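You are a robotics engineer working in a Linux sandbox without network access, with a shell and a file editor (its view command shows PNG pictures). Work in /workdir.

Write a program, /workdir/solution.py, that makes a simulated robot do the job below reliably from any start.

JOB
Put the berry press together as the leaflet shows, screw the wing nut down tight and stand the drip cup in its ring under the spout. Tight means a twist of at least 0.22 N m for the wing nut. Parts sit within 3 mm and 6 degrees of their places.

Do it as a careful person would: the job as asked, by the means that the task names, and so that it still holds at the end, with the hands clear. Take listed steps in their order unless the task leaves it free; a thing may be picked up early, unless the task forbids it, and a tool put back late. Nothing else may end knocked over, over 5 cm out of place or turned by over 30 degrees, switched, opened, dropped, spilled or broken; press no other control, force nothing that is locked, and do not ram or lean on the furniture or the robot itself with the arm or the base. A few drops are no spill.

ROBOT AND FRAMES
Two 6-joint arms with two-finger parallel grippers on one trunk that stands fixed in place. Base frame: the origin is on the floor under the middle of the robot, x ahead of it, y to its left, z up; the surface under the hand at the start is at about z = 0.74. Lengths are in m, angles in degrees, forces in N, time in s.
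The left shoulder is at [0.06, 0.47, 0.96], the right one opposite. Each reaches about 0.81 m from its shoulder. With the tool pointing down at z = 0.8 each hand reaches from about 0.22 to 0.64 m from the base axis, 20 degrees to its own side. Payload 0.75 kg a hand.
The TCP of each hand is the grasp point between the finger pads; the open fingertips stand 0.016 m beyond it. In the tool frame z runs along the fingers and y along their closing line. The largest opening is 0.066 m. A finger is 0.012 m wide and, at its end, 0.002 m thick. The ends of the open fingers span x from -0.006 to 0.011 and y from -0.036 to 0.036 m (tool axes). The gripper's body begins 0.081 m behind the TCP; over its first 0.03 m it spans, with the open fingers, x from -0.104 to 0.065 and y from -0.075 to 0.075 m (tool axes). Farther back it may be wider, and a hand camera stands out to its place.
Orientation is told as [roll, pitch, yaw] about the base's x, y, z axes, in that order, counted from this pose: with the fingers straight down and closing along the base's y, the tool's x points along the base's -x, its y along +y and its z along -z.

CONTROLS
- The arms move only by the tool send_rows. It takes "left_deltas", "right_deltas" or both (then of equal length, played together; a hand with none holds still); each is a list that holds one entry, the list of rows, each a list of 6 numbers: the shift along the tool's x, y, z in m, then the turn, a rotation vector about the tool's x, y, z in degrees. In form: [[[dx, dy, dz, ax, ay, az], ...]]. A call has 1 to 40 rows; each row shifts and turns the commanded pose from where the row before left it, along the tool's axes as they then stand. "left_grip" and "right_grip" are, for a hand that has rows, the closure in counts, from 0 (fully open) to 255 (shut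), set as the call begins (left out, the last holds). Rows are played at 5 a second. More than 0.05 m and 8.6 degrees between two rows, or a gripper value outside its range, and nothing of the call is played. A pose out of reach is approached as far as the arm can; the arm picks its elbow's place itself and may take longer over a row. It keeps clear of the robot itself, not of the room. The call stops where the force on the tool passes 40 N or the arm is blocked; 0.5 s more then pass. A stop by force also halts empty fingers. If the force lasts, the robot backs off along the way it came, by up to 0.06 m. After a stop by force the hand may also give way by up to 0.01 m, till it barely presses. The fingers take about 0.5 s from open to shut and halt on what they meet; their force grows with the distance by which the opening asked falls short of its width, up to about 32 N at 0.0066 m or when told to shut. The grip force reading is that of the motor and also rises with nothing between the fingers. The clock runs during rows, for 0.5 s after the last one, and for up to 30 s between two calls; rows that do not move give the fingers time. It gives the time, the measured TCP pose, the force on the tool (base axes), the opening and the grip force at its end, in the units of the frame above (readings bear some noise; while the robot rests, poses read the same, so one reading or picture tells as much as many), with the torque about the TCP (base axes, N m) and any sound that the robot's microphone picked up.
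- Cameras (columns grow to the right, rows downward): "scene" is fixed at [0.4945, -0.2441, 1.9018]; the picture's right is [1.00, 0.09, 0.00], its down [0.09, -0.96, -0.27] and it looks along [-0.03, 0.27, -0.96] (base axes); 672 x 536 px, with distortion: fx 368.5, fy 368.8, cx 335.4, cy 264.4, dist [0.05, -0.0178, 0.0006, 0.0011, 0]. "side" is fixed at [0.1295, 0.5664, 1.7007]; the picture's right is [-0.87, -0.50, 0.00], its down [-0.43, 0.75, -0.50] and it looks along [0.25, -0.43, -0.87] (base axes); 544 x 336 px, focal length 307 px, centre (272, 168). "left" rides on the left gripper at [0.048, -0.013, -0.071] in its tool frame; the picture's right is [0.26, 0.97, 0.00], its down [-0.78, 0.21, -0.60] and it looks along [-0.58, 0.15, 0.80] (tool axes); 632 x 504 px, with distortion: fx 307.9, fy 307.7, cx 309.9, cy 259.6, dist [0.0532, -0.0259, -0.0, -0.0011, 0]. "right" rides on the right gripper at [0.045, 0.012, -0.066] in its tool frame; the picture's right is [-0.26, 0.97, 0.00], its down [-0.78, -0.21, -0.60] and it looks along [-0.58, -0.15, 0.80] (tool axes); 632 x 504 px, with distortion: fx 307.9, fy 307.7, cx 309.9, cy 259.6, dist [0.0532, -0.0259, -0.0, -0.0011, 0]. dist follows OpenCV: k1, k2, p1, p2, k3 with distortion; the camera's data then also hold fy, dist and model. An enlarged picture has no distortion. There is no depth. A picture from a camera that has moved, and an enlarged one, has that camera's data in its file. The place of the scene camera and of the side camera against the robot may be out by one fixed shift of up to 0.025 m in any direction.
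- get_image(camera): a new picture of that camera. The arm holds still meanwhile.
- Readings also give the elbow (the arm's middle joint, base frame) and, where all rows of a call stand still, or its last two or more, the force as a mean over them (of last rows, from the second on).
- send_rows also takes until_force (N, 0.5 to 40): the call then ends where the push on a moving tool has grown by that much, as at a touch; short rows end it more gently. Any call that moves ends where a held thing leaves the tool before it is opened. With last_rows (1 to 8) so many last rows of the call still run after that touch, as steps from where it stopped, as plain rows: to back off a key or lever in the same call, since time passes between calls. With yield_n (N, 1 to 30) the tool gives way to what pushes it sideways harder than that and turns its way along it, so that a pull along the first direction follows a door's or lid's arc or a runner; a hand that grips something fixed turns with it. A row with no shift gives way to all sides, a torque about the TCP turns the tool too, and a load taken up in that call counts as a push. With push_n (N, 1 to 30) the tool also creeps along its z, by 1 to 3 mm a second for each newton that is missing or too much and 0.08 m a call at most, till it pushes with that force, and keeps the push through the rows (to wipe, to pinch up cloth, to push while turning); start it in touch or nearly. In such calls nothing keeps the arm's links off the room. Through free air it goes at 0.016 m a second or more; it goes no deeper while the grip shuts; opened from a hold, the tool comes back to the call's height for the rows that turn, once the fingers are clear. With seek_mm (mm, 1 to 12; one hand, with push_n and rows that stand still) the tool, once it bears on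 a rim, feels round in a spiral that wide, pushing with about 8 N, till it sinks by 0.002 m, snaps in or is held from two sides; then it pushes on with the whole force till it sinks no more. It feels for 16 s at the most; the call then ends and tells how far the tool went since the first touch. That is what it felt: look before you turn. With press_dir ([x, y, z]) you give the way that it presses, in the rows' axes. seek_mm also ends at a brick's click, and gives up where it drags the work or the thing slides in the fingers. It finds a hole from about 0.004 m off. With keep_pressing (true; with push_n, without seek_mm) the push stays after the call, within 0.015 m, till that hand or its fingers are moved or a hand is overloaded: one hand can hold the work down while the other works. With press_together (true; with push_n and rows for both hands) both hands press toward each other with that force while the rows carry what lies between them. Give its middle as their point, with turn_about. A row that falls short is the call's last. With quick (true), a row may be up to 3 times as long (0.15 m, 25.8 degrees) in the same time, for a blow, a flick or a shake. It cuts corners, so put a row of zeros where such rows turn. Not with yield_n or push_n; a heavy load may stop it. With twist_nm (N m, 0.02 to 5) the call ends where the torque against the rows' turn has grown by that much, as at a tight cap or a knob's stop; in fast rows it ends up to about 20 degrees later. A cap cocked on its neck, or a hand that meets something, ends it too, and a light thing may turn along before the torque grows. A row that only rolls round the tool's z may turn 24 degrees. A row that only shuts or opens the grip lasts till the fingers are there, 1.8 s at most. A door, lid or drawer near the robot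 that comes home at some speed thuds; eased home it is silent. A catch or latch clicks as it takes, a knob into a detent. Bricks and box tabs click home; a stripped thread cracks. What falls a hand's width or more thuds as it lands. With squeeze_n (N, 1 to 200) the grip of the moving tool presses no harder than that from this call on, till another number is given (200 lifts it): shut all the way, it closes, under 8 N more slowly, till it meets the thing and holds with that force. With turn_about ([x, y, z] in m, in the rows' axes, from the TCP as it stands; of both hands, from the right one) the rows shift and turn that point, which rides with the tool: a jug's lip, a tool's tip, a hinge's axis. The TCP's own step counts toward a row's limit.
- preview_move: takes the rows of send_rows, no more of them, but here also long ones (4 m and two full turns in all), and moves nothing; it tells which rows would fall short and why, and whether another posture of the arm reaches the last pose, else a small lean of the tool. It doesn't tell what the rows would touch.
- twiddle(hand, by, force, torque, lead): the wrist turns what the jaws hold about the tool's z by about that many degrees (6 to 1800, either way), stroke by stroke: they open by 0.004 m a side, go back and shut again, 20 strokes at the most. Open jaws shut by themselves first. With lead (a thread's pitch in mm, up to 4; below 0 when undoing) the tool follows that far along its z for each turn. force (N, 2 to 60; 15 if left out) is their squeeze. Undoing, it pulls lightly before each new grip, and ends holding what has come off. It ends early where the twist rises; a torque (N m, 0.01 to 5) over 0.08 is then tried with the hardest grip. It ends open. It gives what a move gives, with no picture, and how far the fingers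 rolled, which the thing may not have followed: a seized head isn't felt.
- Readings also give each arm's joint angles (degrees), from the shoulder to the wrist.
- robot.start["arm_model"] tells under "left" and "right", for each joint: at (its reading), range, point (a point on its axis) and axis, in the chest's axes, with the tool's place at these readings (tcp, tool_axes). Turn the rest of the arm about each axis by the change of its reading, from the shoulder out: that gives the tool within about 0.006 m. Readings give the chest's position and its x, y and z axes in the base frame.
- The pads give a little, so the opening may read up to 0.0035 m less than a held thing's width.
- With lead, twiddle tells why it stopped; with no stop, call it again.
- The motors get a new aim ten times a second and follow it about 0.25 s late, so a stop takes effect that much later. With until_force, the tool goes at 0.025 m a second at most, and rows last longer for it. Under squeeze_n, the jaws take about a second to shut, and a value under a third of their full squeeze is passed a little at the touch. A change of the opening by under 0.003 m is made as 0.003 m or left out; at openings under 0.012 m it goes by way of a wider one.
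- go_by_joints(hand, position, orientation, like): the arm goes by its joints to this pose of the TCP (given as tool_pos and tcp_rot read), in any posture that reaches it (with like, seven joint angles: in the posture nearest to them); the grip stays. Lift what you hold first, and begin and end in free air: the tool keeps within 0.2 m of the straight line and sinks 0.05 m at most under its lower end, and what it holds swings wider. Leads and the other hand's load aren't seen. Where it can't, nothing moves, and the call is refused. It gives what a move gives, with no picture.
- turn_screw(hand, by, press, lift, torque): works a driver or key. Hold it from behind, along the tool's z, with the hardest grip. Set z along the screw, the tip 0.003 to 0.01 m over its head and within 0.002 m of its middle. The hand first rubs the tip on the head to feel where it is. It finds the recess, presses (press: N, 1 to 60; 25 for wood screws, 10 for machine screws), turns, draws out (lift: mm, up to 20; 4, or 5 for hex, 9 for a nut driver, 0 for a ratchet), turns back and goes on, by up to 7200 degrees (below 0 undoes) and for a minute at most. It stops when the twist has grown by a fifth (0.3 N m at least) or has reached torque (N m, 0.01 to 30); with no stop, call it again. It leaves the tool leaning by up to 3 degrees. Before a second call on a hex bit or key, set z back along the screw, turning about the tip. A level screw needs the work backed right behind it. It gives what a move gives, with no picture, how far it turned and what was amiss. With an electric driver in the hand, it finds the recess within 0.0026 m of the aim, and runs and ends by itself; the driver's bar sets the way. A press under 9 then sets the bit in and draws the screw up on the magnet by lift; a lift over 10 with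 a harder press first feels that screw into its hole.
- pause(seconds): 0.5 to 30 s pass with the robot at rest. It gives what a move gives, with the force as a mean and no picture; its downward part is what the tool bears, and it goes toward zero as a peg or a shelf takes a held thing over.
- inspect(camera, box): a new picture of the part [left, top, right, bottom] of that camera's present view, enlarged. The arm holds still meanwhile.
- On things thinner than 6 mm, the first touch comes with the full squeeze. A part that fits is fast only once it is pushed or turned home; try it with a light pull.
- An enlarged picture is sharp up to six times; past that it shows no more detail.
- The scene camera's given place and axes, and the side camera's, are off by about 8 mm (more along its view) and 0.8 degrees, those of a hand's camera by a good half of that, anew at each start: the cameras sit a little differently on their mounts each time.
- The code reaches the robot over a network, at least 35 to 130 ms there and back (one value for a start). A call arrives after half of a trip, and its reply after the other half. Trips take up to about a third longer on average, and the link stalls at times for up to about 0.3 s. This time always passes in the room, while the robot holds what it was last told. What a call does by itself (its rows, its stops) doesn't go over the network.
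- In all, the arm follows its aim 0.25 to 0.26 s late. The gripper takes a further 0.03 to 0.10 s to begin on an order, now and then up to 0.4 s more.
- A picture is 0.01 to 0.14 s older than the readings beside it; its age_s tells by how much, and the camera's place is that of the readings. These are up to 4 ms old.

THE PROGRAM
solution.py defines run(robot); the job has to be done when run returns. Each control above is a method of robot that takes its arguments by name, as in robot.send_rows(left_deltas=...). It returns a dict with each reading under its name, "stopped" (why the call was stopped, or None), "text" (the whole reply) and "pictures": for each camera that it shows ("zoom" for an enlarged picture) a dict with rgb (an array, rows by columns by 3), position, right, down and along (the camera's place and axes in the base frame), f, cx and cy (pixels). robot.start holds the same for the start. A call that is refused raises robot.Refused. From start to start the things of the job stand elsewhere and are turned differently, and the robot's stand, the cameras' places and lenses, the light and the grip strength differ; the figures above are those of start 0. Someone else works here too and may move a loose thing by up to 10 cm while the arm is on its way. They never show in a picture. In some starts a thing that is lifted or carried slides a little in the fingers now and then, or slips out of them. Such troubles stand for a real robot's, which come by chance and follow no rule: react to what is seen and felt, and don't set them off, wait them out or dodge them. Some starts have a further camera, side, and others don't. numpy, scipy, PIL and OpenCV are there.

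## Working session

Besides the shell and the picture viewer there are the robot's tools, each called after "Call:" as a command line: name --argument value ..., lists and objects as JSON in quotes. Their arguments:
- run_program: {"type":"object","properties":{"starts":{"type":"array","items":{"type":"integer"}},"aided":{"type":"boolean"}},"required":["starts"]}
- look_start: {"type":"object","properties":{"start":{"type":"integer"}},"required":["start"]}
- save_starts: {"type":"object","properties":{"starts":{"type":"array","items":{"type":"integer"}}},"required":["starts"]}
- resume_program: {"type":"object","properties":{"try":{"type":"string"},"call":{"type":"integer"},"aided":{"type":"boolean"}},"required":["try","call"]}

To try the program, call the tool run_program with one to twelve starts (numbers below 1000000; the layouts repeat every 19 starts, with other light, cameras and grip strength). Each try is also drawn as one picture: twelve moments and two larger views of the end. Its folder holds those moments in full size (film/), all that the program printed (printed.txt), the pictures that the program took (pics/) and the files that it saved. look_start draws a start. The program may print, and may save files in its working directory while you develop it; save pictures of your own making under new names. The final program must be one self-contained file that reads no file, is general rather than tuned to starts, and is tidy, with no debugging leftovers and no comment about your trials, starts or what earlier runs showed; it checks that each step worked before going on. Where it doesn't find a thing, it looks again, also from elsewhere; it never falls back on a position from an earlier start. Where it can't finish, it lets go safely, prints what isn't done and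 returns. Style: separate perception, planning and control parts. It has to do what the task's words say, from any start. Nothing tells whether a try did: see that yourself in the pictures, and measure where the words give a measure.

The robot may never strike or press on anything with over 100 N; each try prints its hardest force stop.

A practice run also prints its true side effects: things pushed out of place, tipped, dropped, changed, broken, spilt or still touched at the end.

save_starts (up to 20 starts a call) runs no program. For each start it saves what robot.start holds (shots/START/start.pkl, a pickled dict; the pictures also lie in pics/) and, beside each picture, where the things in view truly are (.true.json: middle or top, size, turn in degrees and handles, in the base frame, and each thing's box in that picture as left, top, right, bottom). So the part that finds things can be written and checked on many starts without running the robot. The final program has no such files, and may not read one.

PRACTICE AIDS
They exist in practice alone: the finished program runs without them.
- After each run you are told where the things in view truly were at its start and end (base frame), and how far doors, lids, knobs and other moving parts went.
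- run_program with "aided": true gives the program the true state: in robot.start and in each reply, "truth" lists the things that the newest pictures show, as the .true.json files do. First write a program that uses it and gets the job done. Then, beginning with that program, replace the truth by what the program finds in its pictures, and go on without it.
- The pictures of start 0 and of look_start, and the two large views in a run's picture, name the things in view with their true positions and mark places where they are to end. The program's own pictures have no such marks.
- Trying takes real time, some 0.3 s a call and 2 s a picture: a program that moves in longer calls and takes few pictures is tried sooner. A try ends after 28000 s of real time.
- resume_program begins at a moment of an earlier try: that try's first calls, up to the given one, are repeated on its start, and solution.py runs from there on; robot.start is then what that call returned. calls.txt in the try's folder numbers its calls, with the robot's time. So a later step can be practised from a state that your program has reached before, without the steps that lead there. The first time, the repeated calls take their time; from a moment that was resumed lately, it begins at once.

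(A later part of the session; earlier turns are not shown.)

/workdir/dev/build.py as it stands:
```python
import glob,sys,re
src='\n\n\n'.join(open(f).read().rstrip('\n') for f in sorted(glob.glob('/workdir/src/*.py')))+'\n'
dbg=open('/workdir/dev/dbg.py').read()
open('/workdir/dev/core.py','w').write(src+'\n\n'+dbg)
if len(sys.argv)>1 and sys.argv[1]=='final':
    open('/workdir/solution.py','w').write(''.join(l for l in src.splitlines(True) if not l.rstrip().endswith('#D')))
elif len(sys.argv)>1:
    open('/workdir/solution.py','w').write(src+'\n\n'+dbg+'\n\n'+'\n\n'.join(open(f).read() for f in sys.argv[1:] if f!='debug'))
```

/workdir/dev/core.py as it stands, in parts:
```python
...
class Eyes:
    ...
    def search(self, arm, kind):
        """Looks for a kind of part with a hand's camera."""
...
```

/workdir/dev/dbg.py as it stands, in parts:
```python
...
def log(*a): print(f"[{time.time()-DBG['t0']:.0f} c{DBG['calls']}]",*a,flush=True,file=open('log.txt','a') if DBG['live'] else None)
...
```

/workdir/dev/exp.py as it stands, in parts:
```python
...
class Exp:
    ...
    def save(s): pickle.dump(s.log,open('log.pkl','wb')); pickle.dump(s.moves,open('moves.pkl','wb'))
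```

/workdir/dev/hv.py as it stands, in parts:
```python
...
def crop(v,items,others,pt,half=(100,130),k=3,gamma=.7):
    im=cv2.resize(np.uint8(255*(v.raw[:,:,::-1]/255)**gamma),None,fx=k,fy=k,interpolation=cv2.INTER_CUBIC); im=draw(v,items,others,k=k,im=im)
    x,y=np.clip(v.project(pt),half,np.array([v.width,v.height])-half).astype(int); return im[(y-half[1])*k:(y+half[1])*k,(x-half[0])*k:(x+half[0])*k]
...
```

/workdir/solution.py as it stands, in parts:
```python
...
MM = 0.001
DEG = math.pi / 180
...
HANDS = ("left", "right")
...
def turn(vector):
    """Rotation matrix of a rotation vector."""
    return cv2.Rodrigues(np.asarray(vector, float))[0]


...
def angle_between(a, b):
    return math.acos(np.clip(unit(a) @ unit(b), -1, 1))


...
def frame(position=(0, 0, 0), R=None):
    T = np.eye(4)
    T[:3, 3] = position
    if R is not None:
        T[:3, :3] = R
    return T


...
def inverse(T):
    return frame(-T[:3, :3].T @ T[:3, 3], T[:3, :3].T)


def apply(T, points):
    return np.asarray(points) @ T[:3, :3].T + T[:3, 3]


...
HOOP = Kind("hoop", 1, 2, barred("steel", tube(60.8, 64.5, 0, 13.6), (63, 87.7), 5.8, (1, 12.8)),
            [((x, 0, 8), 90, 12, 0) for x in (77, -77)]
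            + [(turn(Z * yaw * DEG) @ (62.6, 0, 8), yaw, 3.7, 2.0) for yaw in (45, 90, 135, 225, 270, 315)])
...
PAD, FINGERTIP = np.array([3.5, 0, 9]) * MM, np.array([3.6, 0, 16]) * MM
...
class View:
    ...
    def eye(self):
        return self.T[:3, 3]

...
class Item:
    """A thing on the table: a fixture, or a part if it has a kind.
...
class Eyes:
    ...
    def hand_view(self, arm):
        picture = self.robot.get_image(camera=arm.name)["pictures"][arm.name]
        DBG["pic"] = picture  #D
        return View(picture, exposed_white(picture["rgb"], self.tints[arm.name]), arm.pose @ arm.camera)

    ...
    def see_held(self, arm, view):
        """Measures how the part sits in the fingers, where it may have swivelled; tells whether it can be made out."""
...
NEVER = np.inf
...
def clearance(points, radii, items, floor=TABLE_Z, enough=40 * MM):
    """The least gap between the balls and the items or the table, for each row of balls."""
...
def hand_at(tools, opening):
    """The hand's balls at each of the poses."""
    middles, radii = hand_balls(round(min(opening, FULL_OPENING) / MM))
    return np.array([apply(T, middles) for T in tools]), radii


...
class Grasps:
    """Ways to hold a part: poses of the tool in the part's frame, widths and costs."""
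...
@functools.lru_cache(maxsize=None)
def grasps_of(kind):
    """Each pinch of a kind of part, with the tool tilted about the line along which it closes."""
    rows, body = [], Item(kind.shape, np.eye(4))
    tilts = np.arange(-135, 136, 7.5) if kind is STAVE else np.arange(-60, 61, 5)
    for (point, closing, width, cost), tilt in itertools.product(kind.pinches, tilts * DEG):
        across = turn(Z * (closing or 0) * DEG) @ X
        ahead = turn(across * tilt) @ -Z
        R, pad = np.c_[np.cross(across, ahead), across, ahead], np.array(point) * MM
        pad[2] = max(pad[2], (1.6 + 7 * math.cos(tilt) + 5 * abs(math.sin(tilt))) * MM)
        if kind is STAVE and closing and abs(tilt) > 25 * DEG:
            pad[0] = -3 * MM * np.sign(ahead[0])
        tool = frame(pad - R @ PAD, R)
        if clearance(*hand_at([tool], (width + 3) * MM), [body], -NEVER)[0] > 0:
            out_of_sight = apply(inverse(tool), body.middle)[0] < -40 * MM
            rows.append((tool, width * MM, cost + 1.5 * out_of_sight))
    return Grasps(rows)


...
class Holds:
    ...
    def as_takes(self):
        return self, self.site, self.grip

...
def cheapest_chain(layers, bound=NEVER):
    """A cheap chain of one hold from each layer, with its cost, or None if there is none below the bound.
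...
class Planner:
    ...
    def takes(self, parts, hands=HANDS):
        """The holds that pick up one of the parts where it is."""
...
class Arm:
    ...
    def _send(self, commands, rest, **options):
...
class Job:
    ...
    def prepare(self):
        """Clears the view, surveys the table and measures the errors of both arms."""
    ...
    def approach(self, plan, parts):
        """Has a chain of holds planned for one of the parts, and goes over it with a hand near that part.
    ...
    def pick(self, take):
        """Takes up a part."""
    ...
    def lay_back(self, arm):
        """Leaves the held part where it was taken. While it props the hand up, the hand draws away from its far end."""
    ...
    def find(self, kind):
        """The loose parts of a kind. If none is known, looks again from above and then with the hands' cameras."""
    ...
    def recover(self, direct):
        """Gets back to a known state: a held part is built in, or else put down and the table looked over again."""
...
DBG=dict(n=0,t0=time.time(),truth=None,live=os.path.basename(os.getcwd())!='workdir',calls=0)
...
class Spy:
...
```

```bash
cd /workdir; for r in 040_start42 040_start43; do echo == $r; grep -vE "^(left_|right_|chest)" runs/$r/log.txt | cut -c1-200 | grep -A200 "=====" | grep -vE "~~|\^\^|lay " | head -40; done; python3 - <<'EOF'
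from PIL import Image
a=Image.open('/workdir/runs/040_start42/film.png'); b=Image.open('/workdir/runs/040_start43/film.png')
o=Image.new('RGB',(1280,1000))
o.paste(a.crop((0,400,1280,600)),(0,0)); o.paste(b.crop((0,0,1280,400)),(0,200)); o.paste(a.crop((0,600,640,1000)),(0,600)); o.paste(b.crop((0,600,640,1000)),(640,600)); o.save('/tmp/v.jpg')
EOF
```

```text
== 040_start42
[62 c41] ===== at[53,41]:l 0.1 w12z9 t5 o34 > hoop:l 0.2 w12z9 t5 o27
[69 c46] see hoop 0.95 0.38 [0.8, 0.1, 2.1]mm [0.9, 0.7, 0.6]deg
[69 c46] chain at[53,41]:l 0.1 w12z9 t4 o34 > hoop:l 0.2 w12z9 t5 o27
[71 c49] see hoop 0.9 0.36 [-0.1, -0.1, 0.1]mm [-0.0, -0.3, 0.3]deg
[73 c52] at part [0.1, -0.0, -0.0]
[74 c54] closed [11.8, 12.0]
[80 c57]   miss left [6.5, 10.3, 7.5] [-1.0, 0.7, 0.4, -1.2, -0.2, 0.6] [0.1, -0.7, -0.0, 1.0, -0.4, -0.5] [-32.0, 10.0, 77.0, -3.0, 81.0, -123.0]
[82 c58]   miss left [31.6, 57.3, -2.1] [-6.7, -0.0, -0.2, -3.1, -0.4, -2.4] [-0.6, -0.3, 0.3, 0.2, -0.5, -0.1] [-27.0, 20.0, 77.0, -1.0, 81.0, -120.0]
[82 c58] TROUBLE the left arm did not get there
[84 c60] held 0.76 0.75 [-9.9, 12.3, 14.3]mm [-0.9, -8.6, 8.7]deg [0.1, 0.18, 0.44]
[86 c61]   miss left [-26.8, -68.2, -18.4] [7.3, -0.4, -3.4, 3.9, 1.8, 1.6] [0.0, 0.0, 0.0, 0.0, 0.0, 0.0] [-15.0, 24.0, 83.0, -7.0, 75.0, -100.0]
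[86 c61] Traceback (most recent call last):
  File "solution.py", line 2851, in run
    job.recover(False); log('recovered',[r1(p.middle) for p in job.world.loose(HOOP)])
  File "solution.py", line 2690, in recover
    self.lay_back(arm)
  File "solution.py", line 2442, in lay_back
    self.travel(arm, arm.kin.solve(first))
  File "solution.py", line 2307, in travel
    arm.follow(self.planner.route(arm, q))
  File "solution.py", line 2159, in follow
    self._play(rows[:-3], free, rest)
  File "solution.py", line 2176, in _play
    raise Trouble(f"the {self.name} arm did not get there")
<run_path>.Trouble: the left arm did not get there

== 040_start43
[63 c37] ===== at[55,59]:l 0.1 w12z9 t3 o34 > hoop:l 0.2 w12z9 t5 o27
[72 c42] see hoop 0.92 0.38 [-3.1, 6.8, -1.1]mm [-1.9, -0.3, 0.6]deg
[72 c42] chain at[55,60]:l 0.2 w12z9 t-4 o34 > hoop:l 0.2 w12z9 t5 o27
[74 c45] see hoop 0.91 0.38 [-0.5, -0.3, -0.8]mm [-0.9, -0.5, 0.4]deg
[76 c48] at part [-0.1, 0.6, -0.3]
[77 c50] closed [11.8, 12.0]
[85 c54] STOP time_s: 146.4
[85 c54] TROUBLE the left arm stopped: stopped in row 7 (left hand): the held thing left the tool; the commanded pose is now the measured one
[88 c57] anchor [1.6, -3.0, 0.8]mm [0.9, 0.5, -0.2]deg [-0.1, 0.9, -4.8]mm [-0.6, 0.6, -0.1]deg
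[95 c70] follow 0.76 [0.0, 0.0, 0.0]mm [0.0, 0.0, 0.0]deg
[115 c70] survey [('stave', 0.69)] 14
[115 c70] recovered []
[126 c83] follow 0.76 [0.0, 0.0, 0.0]mm [0.0, 0.0, 0.1]deg
[162 c83] survey [('stave', 0.7)] 14
[241 c117] TROUBLE no hoop is to be found
[252 c132] follow 0.76 [0.0, 0.0, 0.0]mm [0.0, 0.0, 0.0]deg
[272 c132] survey [] 14
[273 c132] recovered []
[285 c145] follow 0.75 [0.0, 0.0, 0.0]mm [0.0, 0.0, 0.0]deg
[320 c145] survey [('stave', 0.69)] 14
[426 c186] TROUBLE no hoop is to be found
[439 c201] follow 0.76 [0.0, 0.0, 0.0]mm [0.0, 0.0, 0.0]deg
[459 c201] survey [('stave', 0.7)] 14
[459 c201] recovered []
```

View /tmp/v.jpg

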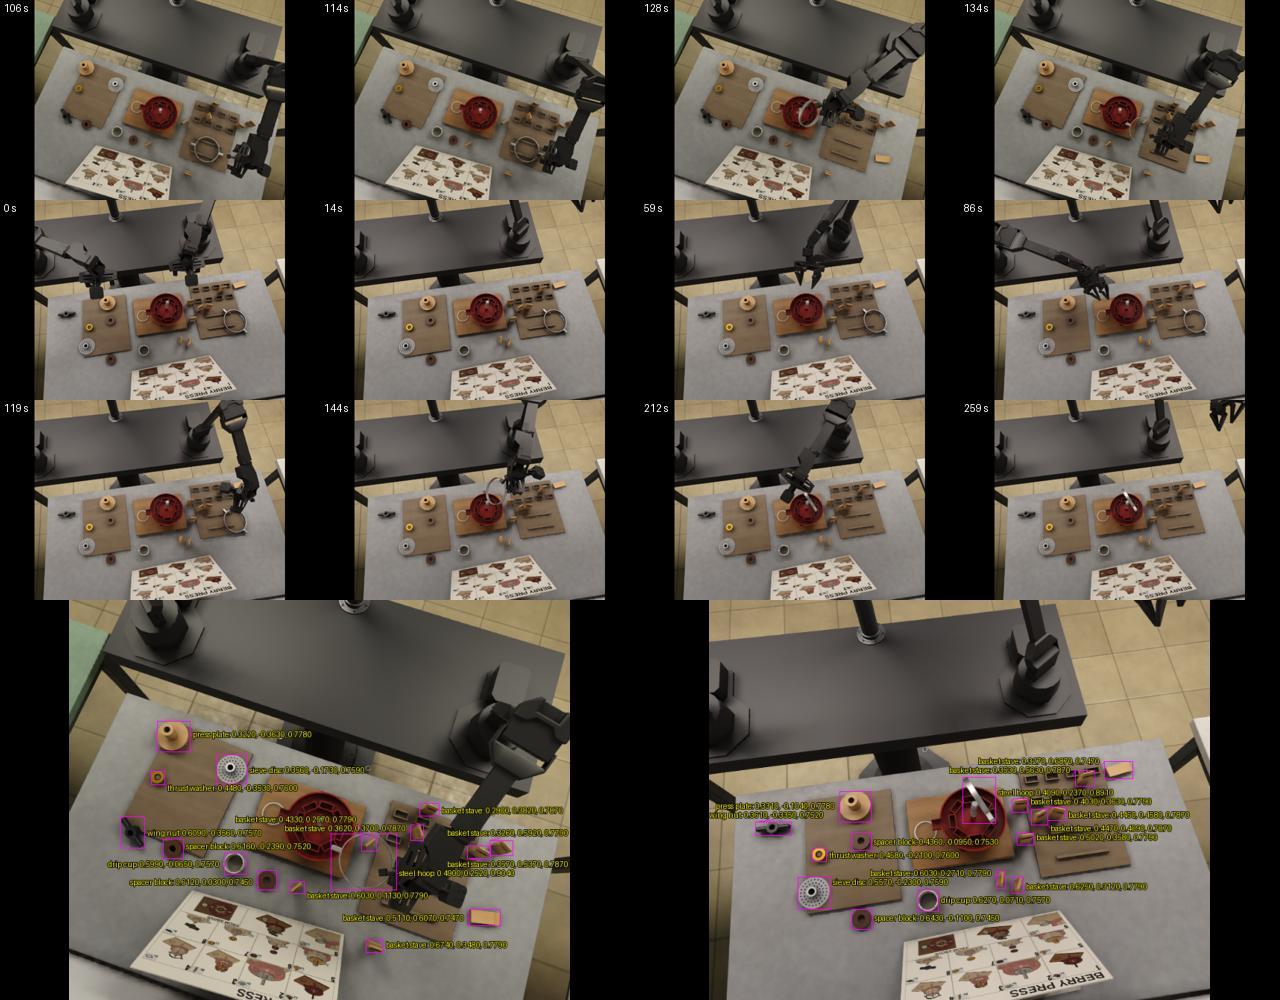

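```bash
cd /workdir; sed -n 1,12p runs/037_start31/calls.txt | cut -c1-200; cat dev/dbg.py | head -60; python3 - <<'EOF'
import glob,re,numpy as np
for r in sorted(glob.glob('runs/02[5-9]*')+glob.glob('runs/03[0-7]*')):
    try: L=open(r+'/log.txt').read().splitlines()
    except: continue
    name=''; out=[]
    for l in L:
        if '#####' in l: name=l.split('#####')[1].strip()
        if name!='hoop': continue
        if '] chain' in l: out.append('| '+' '.join(re.findall(r'w\d+z\d+ t-?\d+',l)))
        if 'at part' in l: out.append(l.split('at part')[1].strip())
        m=re.search(r'\] held .*?\[([-\d., ]+)\]mm \[([-\d., ]+)\]deg',l)
        if m: out.append(str(eval(m.group(2))[1]))
        if 'TROUBLE' in l: out.append('T')
    print(r[5:],' '.join(out)[:260])
EOF
```

```text
1 4.5 s send_rows
2 6.4 s send_rows
3 12.2 s send_rows
4 14.2 s send_rows
5 14.3 s get_image
6 14.5 s inspect
7 14.6 s inspect
8 14.7 s inspect
9 14.8 s inspect
10 14.9 s inspect
11 15.0 s inspect
12 15.1 s inspect
import pickle, time, os
DBG=dict(n=0,t0=time.time(),truth=None,live=os.path.basename(os.getcwd())!='workdir',calls=0)
def r1(v,k=1000,d=1): return np.round(np.asarray(v,float)*k,d).tolist()
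def rs(s): return f'{r1(s[:3])}mm {r1(s[3:],1/DEG)}deg'
def log(*a): print(f"[{time.time()-DBG['t0']:.0f} c{DBG['calls']}]",*a,flush=True,file=open('log.txt','a') if DBG['live'] else None)
def snap(tag,view,items,others=()):
    if not DBG['live']: return
    DBG['n']+=1; im=np.ascontiguousarray(view.raw[:,:,::-1])
    for shape,T in items:
        c=Contour(view,shape,T,others,700)
        for p,cr in zip(c.pixels,c.crease): cv2.circle(im,(int(p[0]*8),int(p[1]*8)),6,(255,255,0) if cr else (0,255,0),-1,cv2.LINE_AA,3)
    s=f"{DBG['n']} c{DBG['calls']} {tag}"; cv2.putText(im,s,(4,18),0,.6,(0,0,0),4); cv2.putText(im,s,(4,18),0,.6,(0,255,255),1)
    cv2.imwrite(f"s{DBG['n']:03d}.jpg",im,[1,85])
def keep(tag,**k):
    if DBG['live']: pickle.dump(k,open(f"k{DBG['calls']:04d}_{tag}.pkl",'wb'))
class Spy:
    def __init__(s,robot): s.r=robot; s.start=robot.start; s.Refused=robot.Refused
    def __getattr__(s,name):
        def f(**k):
            DBG['calls']+=1; r=getattr(s.r,name)(**k)
            if r.get('truth'): DBG['truth']=r['truth']
            if name=='send_rows': DBG['r']=r
            return r
        return f
NAME={k.name:k for k in KINDS}; NAME['basket stave']=STAVE; NAME['steel hoop']=HOOP
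def describe(chain):
    f=lambda T:f"{math.copysign(angle_between(T[:3,2],-Z),T[2,0])/DEG:.0f}"
    def one(h):
        s=h.site; n=('at'+str(r1(s.middle[:2],100,0)).replace('.0','').replace(' ','') if isinstance(s,Item) else s.name.replace('stave ','S')[:5] if s.name else ('lie' if s.seat[2,2]<.5 else 'spot')+str(r1(s.seat[:2,3],100,0)).replace('.0','').replace(' ',''))
        if h.lift is not None and len(h.lift)==1: return f"DRAG o{h.opening*1000:.0f} {n}:{h.hand[0]} {h.cost:.1f} r{np.linalg.norm((h.pose[:3,3]-s.middle)[:2])*1000:.0f} t{f(h.tool(h.pose))} by{r1(h.lift[0][:2],1000,0)}"
        return f"{n}:{h.hand[0]} {h.cost:.1f} w{h.width*1000:.0f}z{apply(h.grasp,PAD)[2]*1000:.0f} t{f(h.tool(h.pose))}"+(f" sk{h.skew/DEG:.0f}" if h.skew else '')+f" o{h.opening*1000:.0f}"+(' up' if h.room@h.tool(h.pose)[:3,2]>-.999 else '')
    return ' > '.join(one(h) for h in chain)
def true_of(kind,point):
    c=[t for t in DBG['truth'] or [] if NAME[t['name']] is kind]
    return min(c,key=lambda t:np.linalg.norm(point-t['centre'])) if c else None
def check_truth(job,part,tag,T=None):
    T=part.T if T is None else T; m=apply(T,part.shape.middle); t=true_of(part.kind,m)
    if t: log('  TRUE',tag,'est-true',r1(m-t['centre']),'tilt',round(angle_between(T[:3,2],Z)/DEG,1),t['tilt'],'dyaw',round(wrap(heading(T)/DEG-t['yaw'],180),1) if part.kind.fold else '')
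class Pk(pickle.Pickler):
    def persistent_id(s,o):
        if isinstance(o,Spy): return 'robot'
        if isinstance(o,(type,Shape,Kind)):
            for k in KINDS:
                if o is k.shape: return 'shape:'+k.name
            for n,v in globals().items():
                if v is o and getattr(o,'__module__',__name__)==__name__: return n
class Upk(pickle.Unpickler):
    def persistent_load(s,n): return s.robot if n=='robot' else NAME[n[6:]].shape if n.startswith('shape:') else globals()[n]
def checkpoint(job,tag='',**extra):
    if not DBG['live']: return
    with open(f"ck{DBG['calls']:04d}_{str(tag).replace(' ','_')}.pkl",'wb') as f: Pk(f).dump((job,extra,DBG['calls']))
def restore(path,robot):
    u=Upk(open(path,'rb')); u.robot=robot; job,extra,DBG['calls']=u.load(); return job,extra
def check_creep(arm,pic):
    d=step_between(arm.read_pose@arm.given_camera,camera_frame(pic))
    DBG['pic']=pic
    if np.linalg.norm(d[:3])>.35*MM: log('  creep',rs(d))
def off(arm,seat): return rs(step_between(np.eye(4),inverse(seat)@arm.pose@inverse(arm.grasp)))
def keep_look(job,arm,v,press):
    P=arm.pose@inverse(arm.grasp); T=job.world.press if press is None else press.T
025_start9 
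026_start9 
027_start19 
027_start21 
027_start22 
027_start28 
028_start14 
028_start16 
028_start18 
028_start5 
029_start23 | w12z9 t-2 w12z9 t-0 [0.5, -3.3, 1.8] 0.7 -5.0 -3.0 0.1
029_start33 | w12z9 t-4 w12z9 t5 [-0.1, 0.5, -0.4] 1.7 -0.1
029_start35 | w12z9 t8 w12z9 t0 [-0.8, 1.0, -0.0] 1.4 0.2
029_start37 | w12z9 t5 w12z9 t10 [-0.4, -0.0, 0.3] -0.4 -0.1
030_start24 | w12z9 t4 w12z9 t-0 [1.3, 0.0, 0.8] 0.2 0.0
030_start38 | w12z9 t6 w12z9 t10 [-0.3, 0.6, -0.7] -0.3 -0.1
030_start39 | w12z10 t14 w12z10 t15 [0.3, 0.6, -1.7] T | w12z9 t12 w12z9 t10 [-0.1, -1.3, 1.0] T T T T T
030_start40 
030_start41 | w12z9 t10 w12z9 t0 [1.0, -0.5, -0.4] -2.5 -0.1
032_start25 | w12z9 t1 w12z9 t5 [0.4, 1.6, -1.1] 1.1 0.1
032_start26 | w12z9 t-2 w12z9 t10 [-0.2, -0.2, -0.7] -1.5 -0.2 0.2
032_start27 | w4z10 t22 w4z10 t25 w12z10 t35 w12z10 t35 [0.2, 0.1, 1.5] 1.1 -0.3 | w12z10 t35 w12z10 t35 [0.1, -0.3, -0.0] -0.5 0.2
032_start29 | w12z9 t-2 w12z9 t-0 [-0.8, 1.2, 1.1] 2.4 2.6 4.3 3.8 T 4.5 4.0 -0.4
032_start47 | w12z10 t25 w12z10 t25 [-0.4, 0.5, 0.6] -0.7 0.2
034_start30 | w12z10 t31 w12z10 t35 [1.1, -0.6, 0.3] -4.9 -0.5
034_start31 
034_start32 | w12z9 t15 w12z9 t5 [-0.3, -0.2, -1.2] -0.6 0.3
034_start34 | w12z10 t21 w12z10 t25 [-0.5, -0.4, -0.4] -1.4 0.4
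034_start36 | w12z10 t23 w12z10 t30 [-0.1, -0.1, 0.1] -4.8 -0.2 -0.3
036_start31 
037_start31 | w12z9 t-12 w12z9 t-10 [0.3, -1.0, -0.8] -7.0 -23.8 T -18.6 -7.1 T -15.9 2.6 1.0 T -2.1 -2.6 T T | w12z9 t-4 w12z9 t5 [-0.2, 0.5, 0.2] -1.2 -0.8 0.5
037_start42 | w12z9 t4 w12z9 t5 [0.9, -1.0, 0.0] -1.0 0.0
037_start43 | w12z9 t-5 w12z9 t5 [-1.4, -0.2, 1.6] -0.3 0.1
037_start44 | w12z9 t-3 w12z9 t5 [-0.7, -2.2, 1.5] -1.1 0.1
037_start45 | w12z9 t2 w12z9 t10 [-0.9, -2.1, 0.6] -5.1 0.1 -0.2
```

```bash
cd /workdir; cat > dev/e_margin.py <<'EOF'
import traceback
def one_grasp(x,lean,wall=False):
    rows=[]
    for side in (1,-1):
        for flip in (1,-1):
            if wall:
                continue
            ahead=np.array([-side*math.sin(lean*DEG),0,-math.cos(lean*DEG)]); across=flip*Y
            R=np.c_[np.cross(across,ahead),across,ahead]; t=lean*DEG
            pad=np.array([side*x,0,max(8,1.6+7*math.cos(t)+5*abs(math.sin(t)))])*MM
            tool=frame(pad-R@PAD,R)
            if apply(inverse(tool),HOOP.shape.middle)[0]>-40*MM: rows.append((tool,12*MM,0))
    if wall:
        for yaw in range(45,360,45):
            if yaw%180==0: continue
            for flip in (1,-1):
                across=flip*turn(Z*yaw*DEG)@X; ahead=-Z; R=np.c_[np.cross(across,ahead),across,ahead]
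                pad=turn(Z*yaw*DEG)@np.array([62.6,0,8.6])*MM
                rows.append((frame(pad-R@PAD,R),3.7*MM,0))
    return Grasps(rows)
def run(robot):
    job=Job(Spy(robot)); Job.check_grasp=lambda *a:True
    try:
        job.prepare()
        for x,lean,wall in ((77,0,0),(77,25,0),(77,45,0),(79,58,0),(79,-25,0),(72,18,0),(0,0,1)):
            G=one_grasp(x,lean,wall); globals()['grasps_of']=lambda kind:G
            plan=lambda parts,hands=HANDS,near=None:cheapest_chain([job.planner.takes(parts,hands).as_takes()])[0]
            try:
                chain=job.approach(plan,job.find(HOOP))
                if not chain: log('MARGIN',x,lean,wall,'none'); continue
                job.pick(chain[0]); arm=job.active; out=[]
                for force in (200,26,22,19,16,13,10,7):
                    arm._send([],5,squeeze_n=force,**{arm.name+'_grip':255})
                    job.eyes.see_held(arm,job.eyes.hand_view(arm))
                    sw=max(angle_between(arm.grasp[:3,2],arm.take.grasp[:3,2]),0)/DEG
                    out.append((DBG['r'][arm.name+'_gripper_force'],round(sw,1)))
                    if sw>12: break
                log('MARGIN',x,lean,wall,out)
                job.lay_back(arm)
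            except Trouble as t: log('TROUBLE',t)
            job.recover(False)
    except Exception: log(traceback.format_exc()); print('EXC')
EOF
python3 dev/build.py dev/e_margin.py; python3 - <<'EOF'
import sys; sys.argv=['x']
exec(open('/workdir/solution.py').read())
for a in ((77,0,0),(77,25,0),(77,45,0),(79,58,0),(79,-25,0),(72,18,0),(0,0,1)):
    g=one_grasp(*a); body=Item(HOOP.shape,np.eye(4)); print(a,len(g.tools),[round(1000*clearance(*hand_at([t],w+3*MM),[body],-NEVER)[0],1) for t,w in zip(g.tools,g.widths)])
EOF
```

```text
(77, 0, 0) 2 [np.float64(1.7), np.float64(1.7)]
(77, 25, 0) 2 [np.float64(1.7), np.float64(1.7)]
(77, 45, 0) 2 [np.float64(1.7), np.float64(1.7)]
(79, 58, 0) 4 [np.float64(1.7), np.float64(1.7), np.float64(1.7), np.float64(1.7)]
(79, -25, 0) 2 [np.float64(1.7), np.float64(1.7)]
(72, 18, 0) 2 [np.float64(1.0), np.float64(1.0)]
(0, 0, 1) 12 [np.float64(1.5), np.float64(1.5), np.float64(1.5), np.float64(1.5), np.float64(1.5), np.float64(1.5), np.float64(1.5), np.float64(1.5), np.float64(1.5), np.float64(1.5), np.float64(1.5), np.float64(1.5)]
```

Call:
run_program --starts '[42,31]'

```text
start 42: the program ran to its end; ended at 800 s after 467 calls; force stops 0; side effects: none; picture: runs/041_start42/film.png
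truly, at the start (base frame, m): sieve disc middle [0.356, -0.173, 0.759], turned -127.0 degrees; basket stave middle [0.29, 0.382, 0.787], turned 175.0 degrees; basket stave middle [0.326, 0.592, 0.779], turned -31.0 degrees; basket stave middle [0.674, 0.348, 0.779], turned -180.0 degrees; basket stave middle [0.362, 0.37, 0.787], turned -58.0 degrees; basket stave middle [0.357, 0.537, 0.787], turned -11.0 degrees; basket stave middle [0.433, 0.257, 0.779], turned -123.0 degrees; basket stave middle [0.511, 0.607, 0.747], turned 107.0 degrees; basket stave middle [0.603, 0.113, 0.779], turned -123.0 degrees; steel hoop middle [0.528, 0.412, 0.765], turned -90.0 degrees; press plate middle [0.322, -0.363, 0.778], turned 79.0 degrees; spacer block middle [0.612, 0.03, 0.745], turned -157.0 degrees; spacer block middle [0.616, -0.239, 0.752], turned 30.0 degrees; thrust washer middle [0.448, -0.353, 0.76], turned -94.0 degrees; drip cup middle [0.599, -0.065, 0.757], turned -110.0 degrees; wing nut middle [0.609, -0.356, 0.757], turned 52.0 degrees
truly, at the end (base frame, m): sieve disc middle [0.356, -0.173, 0.759], turned -127.0 degrees; basket stave middle [0.29, 0.382, 0.787], turned 175.0 degrees; basket stave middle [0.326, 0.592, 0.779], turned -31.0 degrees; basket stave middle [0.674, 0.348, 0.779], turned -180.0 degrees; basket stave middle [0.362, 0.37, 0.787], turned -58.0 degrees; basket stave middle [0.357, 0.537, 0.787], turned -11.0 degrees; basket stave middle [0.433, 0.257, 0.779], turned -123.0 degrees; basket stave middle [0.511, 0.607, 0.747], turned 107.0 degrees; basket stave middle [0.603, 0.113, 0.779], turned -123.0 degrees; steel hoop middle [0.536, 0.416, 0.765], turned -87.0 degrees; press plate middle [0.322, -0.363, 0.778], turned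 79.0 degrees; spacer block middle [0.612, 0.03, 0.745], turned -157.0 degrees; spacer block middle [0.616, -0.239, 0.752], turned 30.0 degrees; thrust washer middle [0.448, -0.353, 0.76], turned -94.0 degrees; drip cup middle [0.599, -0.065, 0.757], turned -110.0 degrees; wing nut middle [0.609, -0.356, 0.757], turned 52.0 degrees

start 31: the program ran to its end; ended at 544 s after 297 calls; force stops 0; side effects: none; picture: runs/041_start31/film.png
truly, at the start (base frame, m): sieve disc middle [0.321, -0.189, 0.759], turned 174.0 degrees; basket stave middle [0.335, 0.604, 0.779], turned 45.0 degrees; basket stave middle [0.286, 0.439, 0.787], turned 104.0 degrees; basket stave middle [0.429, 0.424, 0.787], turned 15.0 degrees; basket stave middle [0.427, 0.362, 0.787], turned 32.0 degrees; basket stave middle [0.437, 0.316, 0.787], turned -103.0 degrees; basket stave middle [0.492, 0.289, 0.787], turned -16.0 degrees; basket stave middle [0.575, 0.237, 0.747], turned 140.0 degrees; basket stave middle [0.584, 0.177, 0.779], turned -25.0 degrees; steel hoop middle [0.574, 0.439, 0.76], turned 0.0 degrees; press plate middle [0.443, -0.133, 0.778], turned 176.0 degrees; spacer block middle [0.642, 0.174, 0.745], turned 82.0 degrees; spacer block middle [0.586, -0.302, 0.753], turned -5.0 degrees; thrust washer middle [0.431, -0.31, 0.76], turned -88.0 degrees; drip cup middle [0.595, -0.038, 0.757], turned -164.0 degrees; wing nut middle [0.64, -0.151, 0.752], turned 87.0 degrees
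truly, at the end (base frame, m): sieve disc middle [0.321, -0.189, 0.759], turned 174.0 degrees; basket stave middle [0.335, 0.604, 0.779], turned 45.0 degrees; basket stave middle [0.287, 0.439, 0.787], turned 104.0 degrees; basket stave middle [0.429, 0.424, 0.787], turned 15.0 degrees; basket stave middle [0.427, 0.362, 0.787], turned 32.0 degrees; basket stave middle [0.438, 0.316, 0.787], turned -103.0 degrees; basket stave middle [0.493, 0.289, 0.787], turned -16.0 degrees; basket stave middle [0.575, 0.237, 0.747], turned 140.0 degrees; basket stave middle [0.584, 0.177, 0.779], turned -25.0 degrees; steel hoop middle [0.575, 0.456, 0.76], turned 20.0 degrees; press plate middle [0.443, -0.133, 0.778], turned 176.0 degrees; spacer block middle [0.642, 0.174, 0.745], turned 82.0 degrees; spacer block middle [0.586, -0.302, 0.753], turned -5.0 degrees; thrust washer middle [0.431, -0.31, 0.76], turned -88.0 degrees; drip cup middle [0.595, -0.038, 0.757], turned -164.0 degrees; wing nut middle [0.64, -0.151, 0.752], turned 87.0 degrees
```

```bash
cd /workdir; for r in 041_start42 041_start31; do echo == $r; grep -E "MARGIN|TROUBLE|at part|chain" runs/$r/log.txt | cut -c1-220; done
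```

```text
== 041_start42
[81 c49] chain at[53,41]:l 0.1 w12z9 t2 o34
[84 c55] at part [1.6, 2.1, 1.9]
[99 c69] MARGIN 77 0 0 [(33.5, 3.4), (32.7, 3.6), (20.3, 4.0), (20.2, 4.0), (16.9, 26.6)]
[162 c108] chain at[53,41]:l 0.4 w12z10 t25 o34
[165 c114] at part [-0.3, 0.2, -0.4]
[183 c128] MARGIN 77 25 0 [(32.8, 0.8), (32.8, 0.9), (20.2, 1.4), (20.1, 1.5), (17.1, 28.0)]
[251 c167] chain at[53,41]:l 0.9 w12z10 t45 o34
[255 c173] at part [0.8, -0.2, -0.4]
[273 c187] MARGIN 77 45 0 [(32.8, 0.4), (32.7, 0.3), (20.2, 0.7), (20.2, 0.7), (16.5, 27.4)]
[342 c226] chain at[53,42]:l 1.9 w12z10 t-58 o34
[346 c232] at part [0.5, 0.3, 1.0]
[361 c246] MARGIN 79 58 0 [(33.0, 1.2), (33.1, 0.7), (20.1, 0.5), (19.8, 0.6), (16.7, 26.5)]
[427 c285] chain at[54,42]:l 0.5 w12z10 t-26 o34
[430 c291] at part [0.8, 0.1, -0.4]
[448 c301] MARGIN 79 -25 0 [(33.0, 0.0), (32.9, 1.7), (20.7, 14.8)]
[509 c342] chain at[54,42]:l 1.1 w12z10 t18 o34
[512 c348] at part [0.2, 0.3, -0.8]
[531 c364] MARGIN 72 18 0 [(32.8, 2.7), (32.7, 2.8), (20.2, 3.0), (20.6, 3.1), (17.2, 5.9), (13.5, 28.9)]
[593 c405] chain at[54,42]:l 0.2 w4z9 t1 o26
[596 c411] at part [-0.8, -1.9, -0.3]
[617 c431] MARGIN 0 0 1 [(32.9, 0.5), (33.1, 0.6), (20.7, 0.8), (20.6, 1.0), (17.0, 1.0), (13.9, 1.1), (10.6, 1.5), (8.2, 6.4)]
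== 041_start31
[83 c48] chain at[57,43]:l 0.9 w12z9 t-8 sk13 o40
[86 c54] at part [0.1, -0.2, -1.0]
[102 c68] MARGIN 77 0 0 [(32.6, 2.4), (33.4, 3.1), (20.3, 3.5), (20.6, 3.7), (16.0, 27.8)]
[168 c108] chain at[57,45]:l 2.1 w12z10 t22 sk13 o40
[172 c114] at part [1.1, 2.1, -1.8]
[176 c117] TROUBLE the left arm stopped: stopped in row 6 (left hand): the held thing left the tool; the commanded pose is now the measured one
[211 c137] MARGIN 77 45 0 none
[211 c137] MARGIN 79 58 0 none
[222 c140] chain at[56,46]:l 0.9 w12z10 t-29 o34
[226 c146] at part [1.0, 0.1, -0.1]
[229 c149] TROUBLE the left arm stopped: stopped in row 6 (left hand): the held thing left the tool; the commanded pose is now the measured one
[278 c173] chain at[57,45]:l 1.2 w12z10 t15 o34
[282 c179] at part [1.0, -0.1, -0.2]
[303 c195] MARGIN 72 18 0 [(33.1, 1.0), (33.0, 1.1), (20.2, 1.4), (20.6, 1.5), (16.7, 2.2), (13.4, 25.6)]
[367 c235] chain at[57,45]:l 0.0 w4z9 t5 o26
[371 c241] at part [-0.4, -1.1, -0.7]
[398 c261] MARGIN 0 0 1 [(32.8, 0.3), (32.8, 0.4), (20.4, 0.5), (20.1, 0.5), (16.6, 0.4), (13.3, 0.5), (10.8, 0.9), (8.7, 0.9)]
```

```bash
cd /workdir; cat dev/pa.sh; cat dev/$(grep -o '[a-z_0-9]*\.py' dev/pa.sh | grep -v build | head -1); cat src/40_goals.py; cat src/00_head.py
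```

```text
export OMP_NUM_THREADS=1; cd /workdir; python3 dev/build.py
(timeout ${T:-570} python3 dev/dry.py "list($1)[::2]" $2 > /tmp/p1 2>&1 & timeout ${T:-570} python3 dev/dry.py "list($1)[1::2]" $2 > /tmp/p2 2>&1; wait); cat /tmp/p1 /tmp/p2
# dry run of the job's planning logic; argv: seeds (layout = seed % 19; seeds >= 19 shuffle some parts), cost limit
import sys; sys.path.insert(0,'dev')
from plan import *
import core
core.log=lambda *a:None
class Dry(Job):
    def __init__(s,w,lim):
        s.world,s.planner,s.active,s.tight,s.troubles=w,Planner(w,KIN),None,False,[]; s.arms={}; s.out=[]; s.n=0; s.lim=lim
    def prepare(s):
        s.goals=[g for step in leaflet_goals(s.world.press) for g in s.planner.hardest_first(step)]; return True
    def approach(s,plan,parts):
        t=time.time(); c=plan(parts); t=time.time()-t
        if c and (max(h.cost for h in c)>s.lim or len(c)>4 or len(c)==1 or t>15 or len(getattr(plan,'keywords',{}).get('away',()))): s.out.append(f'{parts[0].kind.name[:6]} '+describe(c)[:150]+f' {t:.0f}s')
        return c
    def pick(s,take): s.part=take.site
    def put(s,put,goal):
        s.n+=1; s.part.T=put.pose; s.part.placed=put.site.in_press; put.site.part=s.part
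    def drag(s,h): h.site.T=shifted(h.site.T,h.lift[0])
    def survey(s,wanted=None): pass
    def tighten(s,nut): s.planner.crank(nut.T[:3,3]); return True
def shuffle(w,seed):
    r=np.random.default_rng(seed)
    for part in r.choice(w.parts,6,replace=False):
        if part.T[2,2]<.9: continue
        for _ in range(30):
            T=moved(part.T,np.r_[r.uniform(.04,.1)*unit(np.r_[r.standard_normal(2),0]),0,0,r.uniform(-.6,.6)])
            if not(.23<T[0,3]<.72 and abs(T[1,3])<.68): continue
            T=w.rest(part.kind,T,T[:3,3]+9*Z); p=apply(T,part.kind.points); p[:,2]=np.maximum(p[:,2],p[:,2].min()+.004)
            if T[2,2]>.99 and clearance(p,0.,w.items([part]))>.003 and min((q.distance(T[None,:3,3]+.004*Z)[0] for q in w.parts if q is not part))>part.kind.radius*.5 and min(np.linalg.norm((T[:3,3]-k.shoulder)[:2]) for k in KIN.values())<.73: part.T=T; break
def topple(w,seed):
    r=np.random.default_rng(seed+1000)
    for part in r.choice(w.loose(STAVE),2,replace=False):
        for _ in range(30):
            c=part.middle+r.uniform(0,.06)*unit(np.r_[r.standard_normal(2),0]); c[2]=TABLE_Z
            if not(.23<c[0]<.72 and abs(c[1])<.68) or min(np.linalg.norm((c-k.shoulder)[:2]) for k in KIN.values())>.70: continue
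            R0=turn(Z*r.uniform(0,6.28))@turn((Y if r.random()<.65 else X)*90*DEG); ax=np.cross(R0[:,2],Z); best=None
            for a in np.arange(-30,31,3)*DEG:
                R=turn(ax*a)@R0; T=frame(c-R@STAVE.shape.middle,R); p=apply(T,STAVE.points); T=shifted(T,Z*(w.ground(p)-p[:,2]).max())
                h=apply(T,[0,0,.033])[2]
                if best is None or h<best[0]: best=(h,T)
            T=best[1]; p=apply(T,STAVE.points)
            if min(q.distance(p).min() for q in w.parts if q is not part)>.002 and w.press_item.distance(p+.003*Z).min()>0 and w.fixtures[-1].distance(p).min()>.003: part.T=T; break
if __name__=='__main__':
  for s in eval(sys.argv[1]):
    w=load(s%19); t=time.time()
    if s>=19: shuffle(w,s)
    if s>=57: topple(w,s)
    j=Dry(w,float(sys.argv[2])); res='ok'
    try: j.assemble()
    except Trouble as e: res=f'FAIL {e} {[(q.kind.name[:6],r1(q.middle[:2],100,0)) for q in w.loose(next(g for g in j.goals if g.part is None).kind)]}'
    print(s,res,f'{time.time()-t:.0f}s moves',j.n,*('\n   '+o for o in j.out),flush=True)
# ======================================================================================
# Planning: where the parts go
# ======================================================================================

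class Goal:
    """A place for a part: its seat, and the height over the seat at which it first meets a rim.

    approach leads from free air to just over that rim, in mm along the seat's x and above the rim.
    Free spots, where a part is left only for a while, have no name.
    """

    def __init__(self, name, kind, seat, entry=0.0, approach=((0, 22), (0, 19), (0, 11))):
        self.name, self.kind, self.seat, self.entry = name, kind, seat, entry
        self.approach = [out * MM * seat[:3, 0] + (entry + up * MM) * Z for out, up in approach]
        self.in_press, self.part, self.doubtful = name is not None, None, False
        self.turns = WASHER.turns if kind is NUT and self.in_press else kind.turns

    def way(self):
        """The displacements from its seat that the part goes through."""
        return [frame(shift) for shift in (self.approach[0] + 8 * MM * Z, *self.approach, Z * self.entry / 2)]


class Crank:
    """The circle on which the shut fingertips push a wing of the nut round, with the tool's axes kept as they are."""

    RADIUS, LEVEL = 36 * MM, 12 * MM

    def __init__(self, hand, axes):
        self.hand, self.axes = hand, axes

    def tip(self, foot, angle):
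        """The fingertips' place at an angle round the nut, whose foot is at the given point."""
        return foot + [self.RADIUS * math.cos(angle), self.RADIUS * math.sin(angle), self.LEVEL]

    def tool(self, foot, angle):
        return frame(self.tip(foot, angle) - self.axes @ FINGERTIP, self.axes)


def free_spot(kind, seat):
    return Goal(None, kind, seat, approach=((0, 42), (0, 22), (0, 14)))


def leaflet_goals(press):
    """The steps of the leaflet, in order. The goals within one step may be met in any order."""
    def on_spindle(name, kind, height):
        return Goal(name, kind, press @ upright((0, 0, height)), SPINDLE_TOP - height)

    pockets = [press @ upright((0, 0, 0), k * math.pi / 4) @ upright((POCKET_RADIUS, 0, DISH_FLOOR)) for k in range(8)]
    hub = DISH_FLOOR + SIEVE.height
    stack = hub + PLATE.height + SPACER.height * np.arange(3)
    return [[on_spindle("sieve disc", SIEVE, DISH_FLOOR)],
            [Goal(f"stave {k + 1}", STAVE, seat, POCKET_TOP - DISH_FLOOR, ((10, 22), (0, 19), (0, 11)))
             for k, seat in enumerate(pockets)],
            [Goal("hoop", HOOP, press @ upright((0, 0, DISH_FLOOR + SHOULDER)), STAVE.height - SHOULDER,
                  ((0, 69), (0, 19), (0, 11)))],
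            [on_spindle("press plate", PLATE, hub)],
            [on_spindle("lower spacer block", SPACER, stack[0])],
            [on_spindle("upper spacer block", SPACER, stack[1])],
            [on_spindle("thrust washer", WASHER, stack[2])],
            [on_spindle("wing nut", NUT, THREAD_START)],
            [Goal("drip cup", CUP, press @ upright((RING_X, 0, RING_FLOOR)), 5 * MM, ((22, 25), (22, 7), (0, 7)))]]
"""Assembles the berry press with two arms.

The program has four parts: geometry and part models, perception (model fitting in the
pictures), planning (grasps, reach, clearance, regrasps) and control (arm motion and the
steps of the leaflet). Lengths are in metres, angles in radians unless a name says degrees.
"""
import contextlib
import copy
import functools
import itertools
import math

import cv2
import numpy as np
from numpy.lib.stride_tricks import sliding_window_view
from scipy.linalg import block_diag
from scipy.optimize import linprog
from scipy.spatial import ConvexHull
from scipy.spatial.transform import Rotation

cv2.setNumThreads(1)

MM = 0.001
DEG = math.pi / 180
X, Y, Z = np.eye(3)
TABLE_Z = 0.74
HANDS = ("left", "right")


class Trouble(Exception):
    """A step did not work out; the caller looks again and retries or gives up."""


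class Missing(Trouble):
    """No part of a kind is to be found or within reach."""
```

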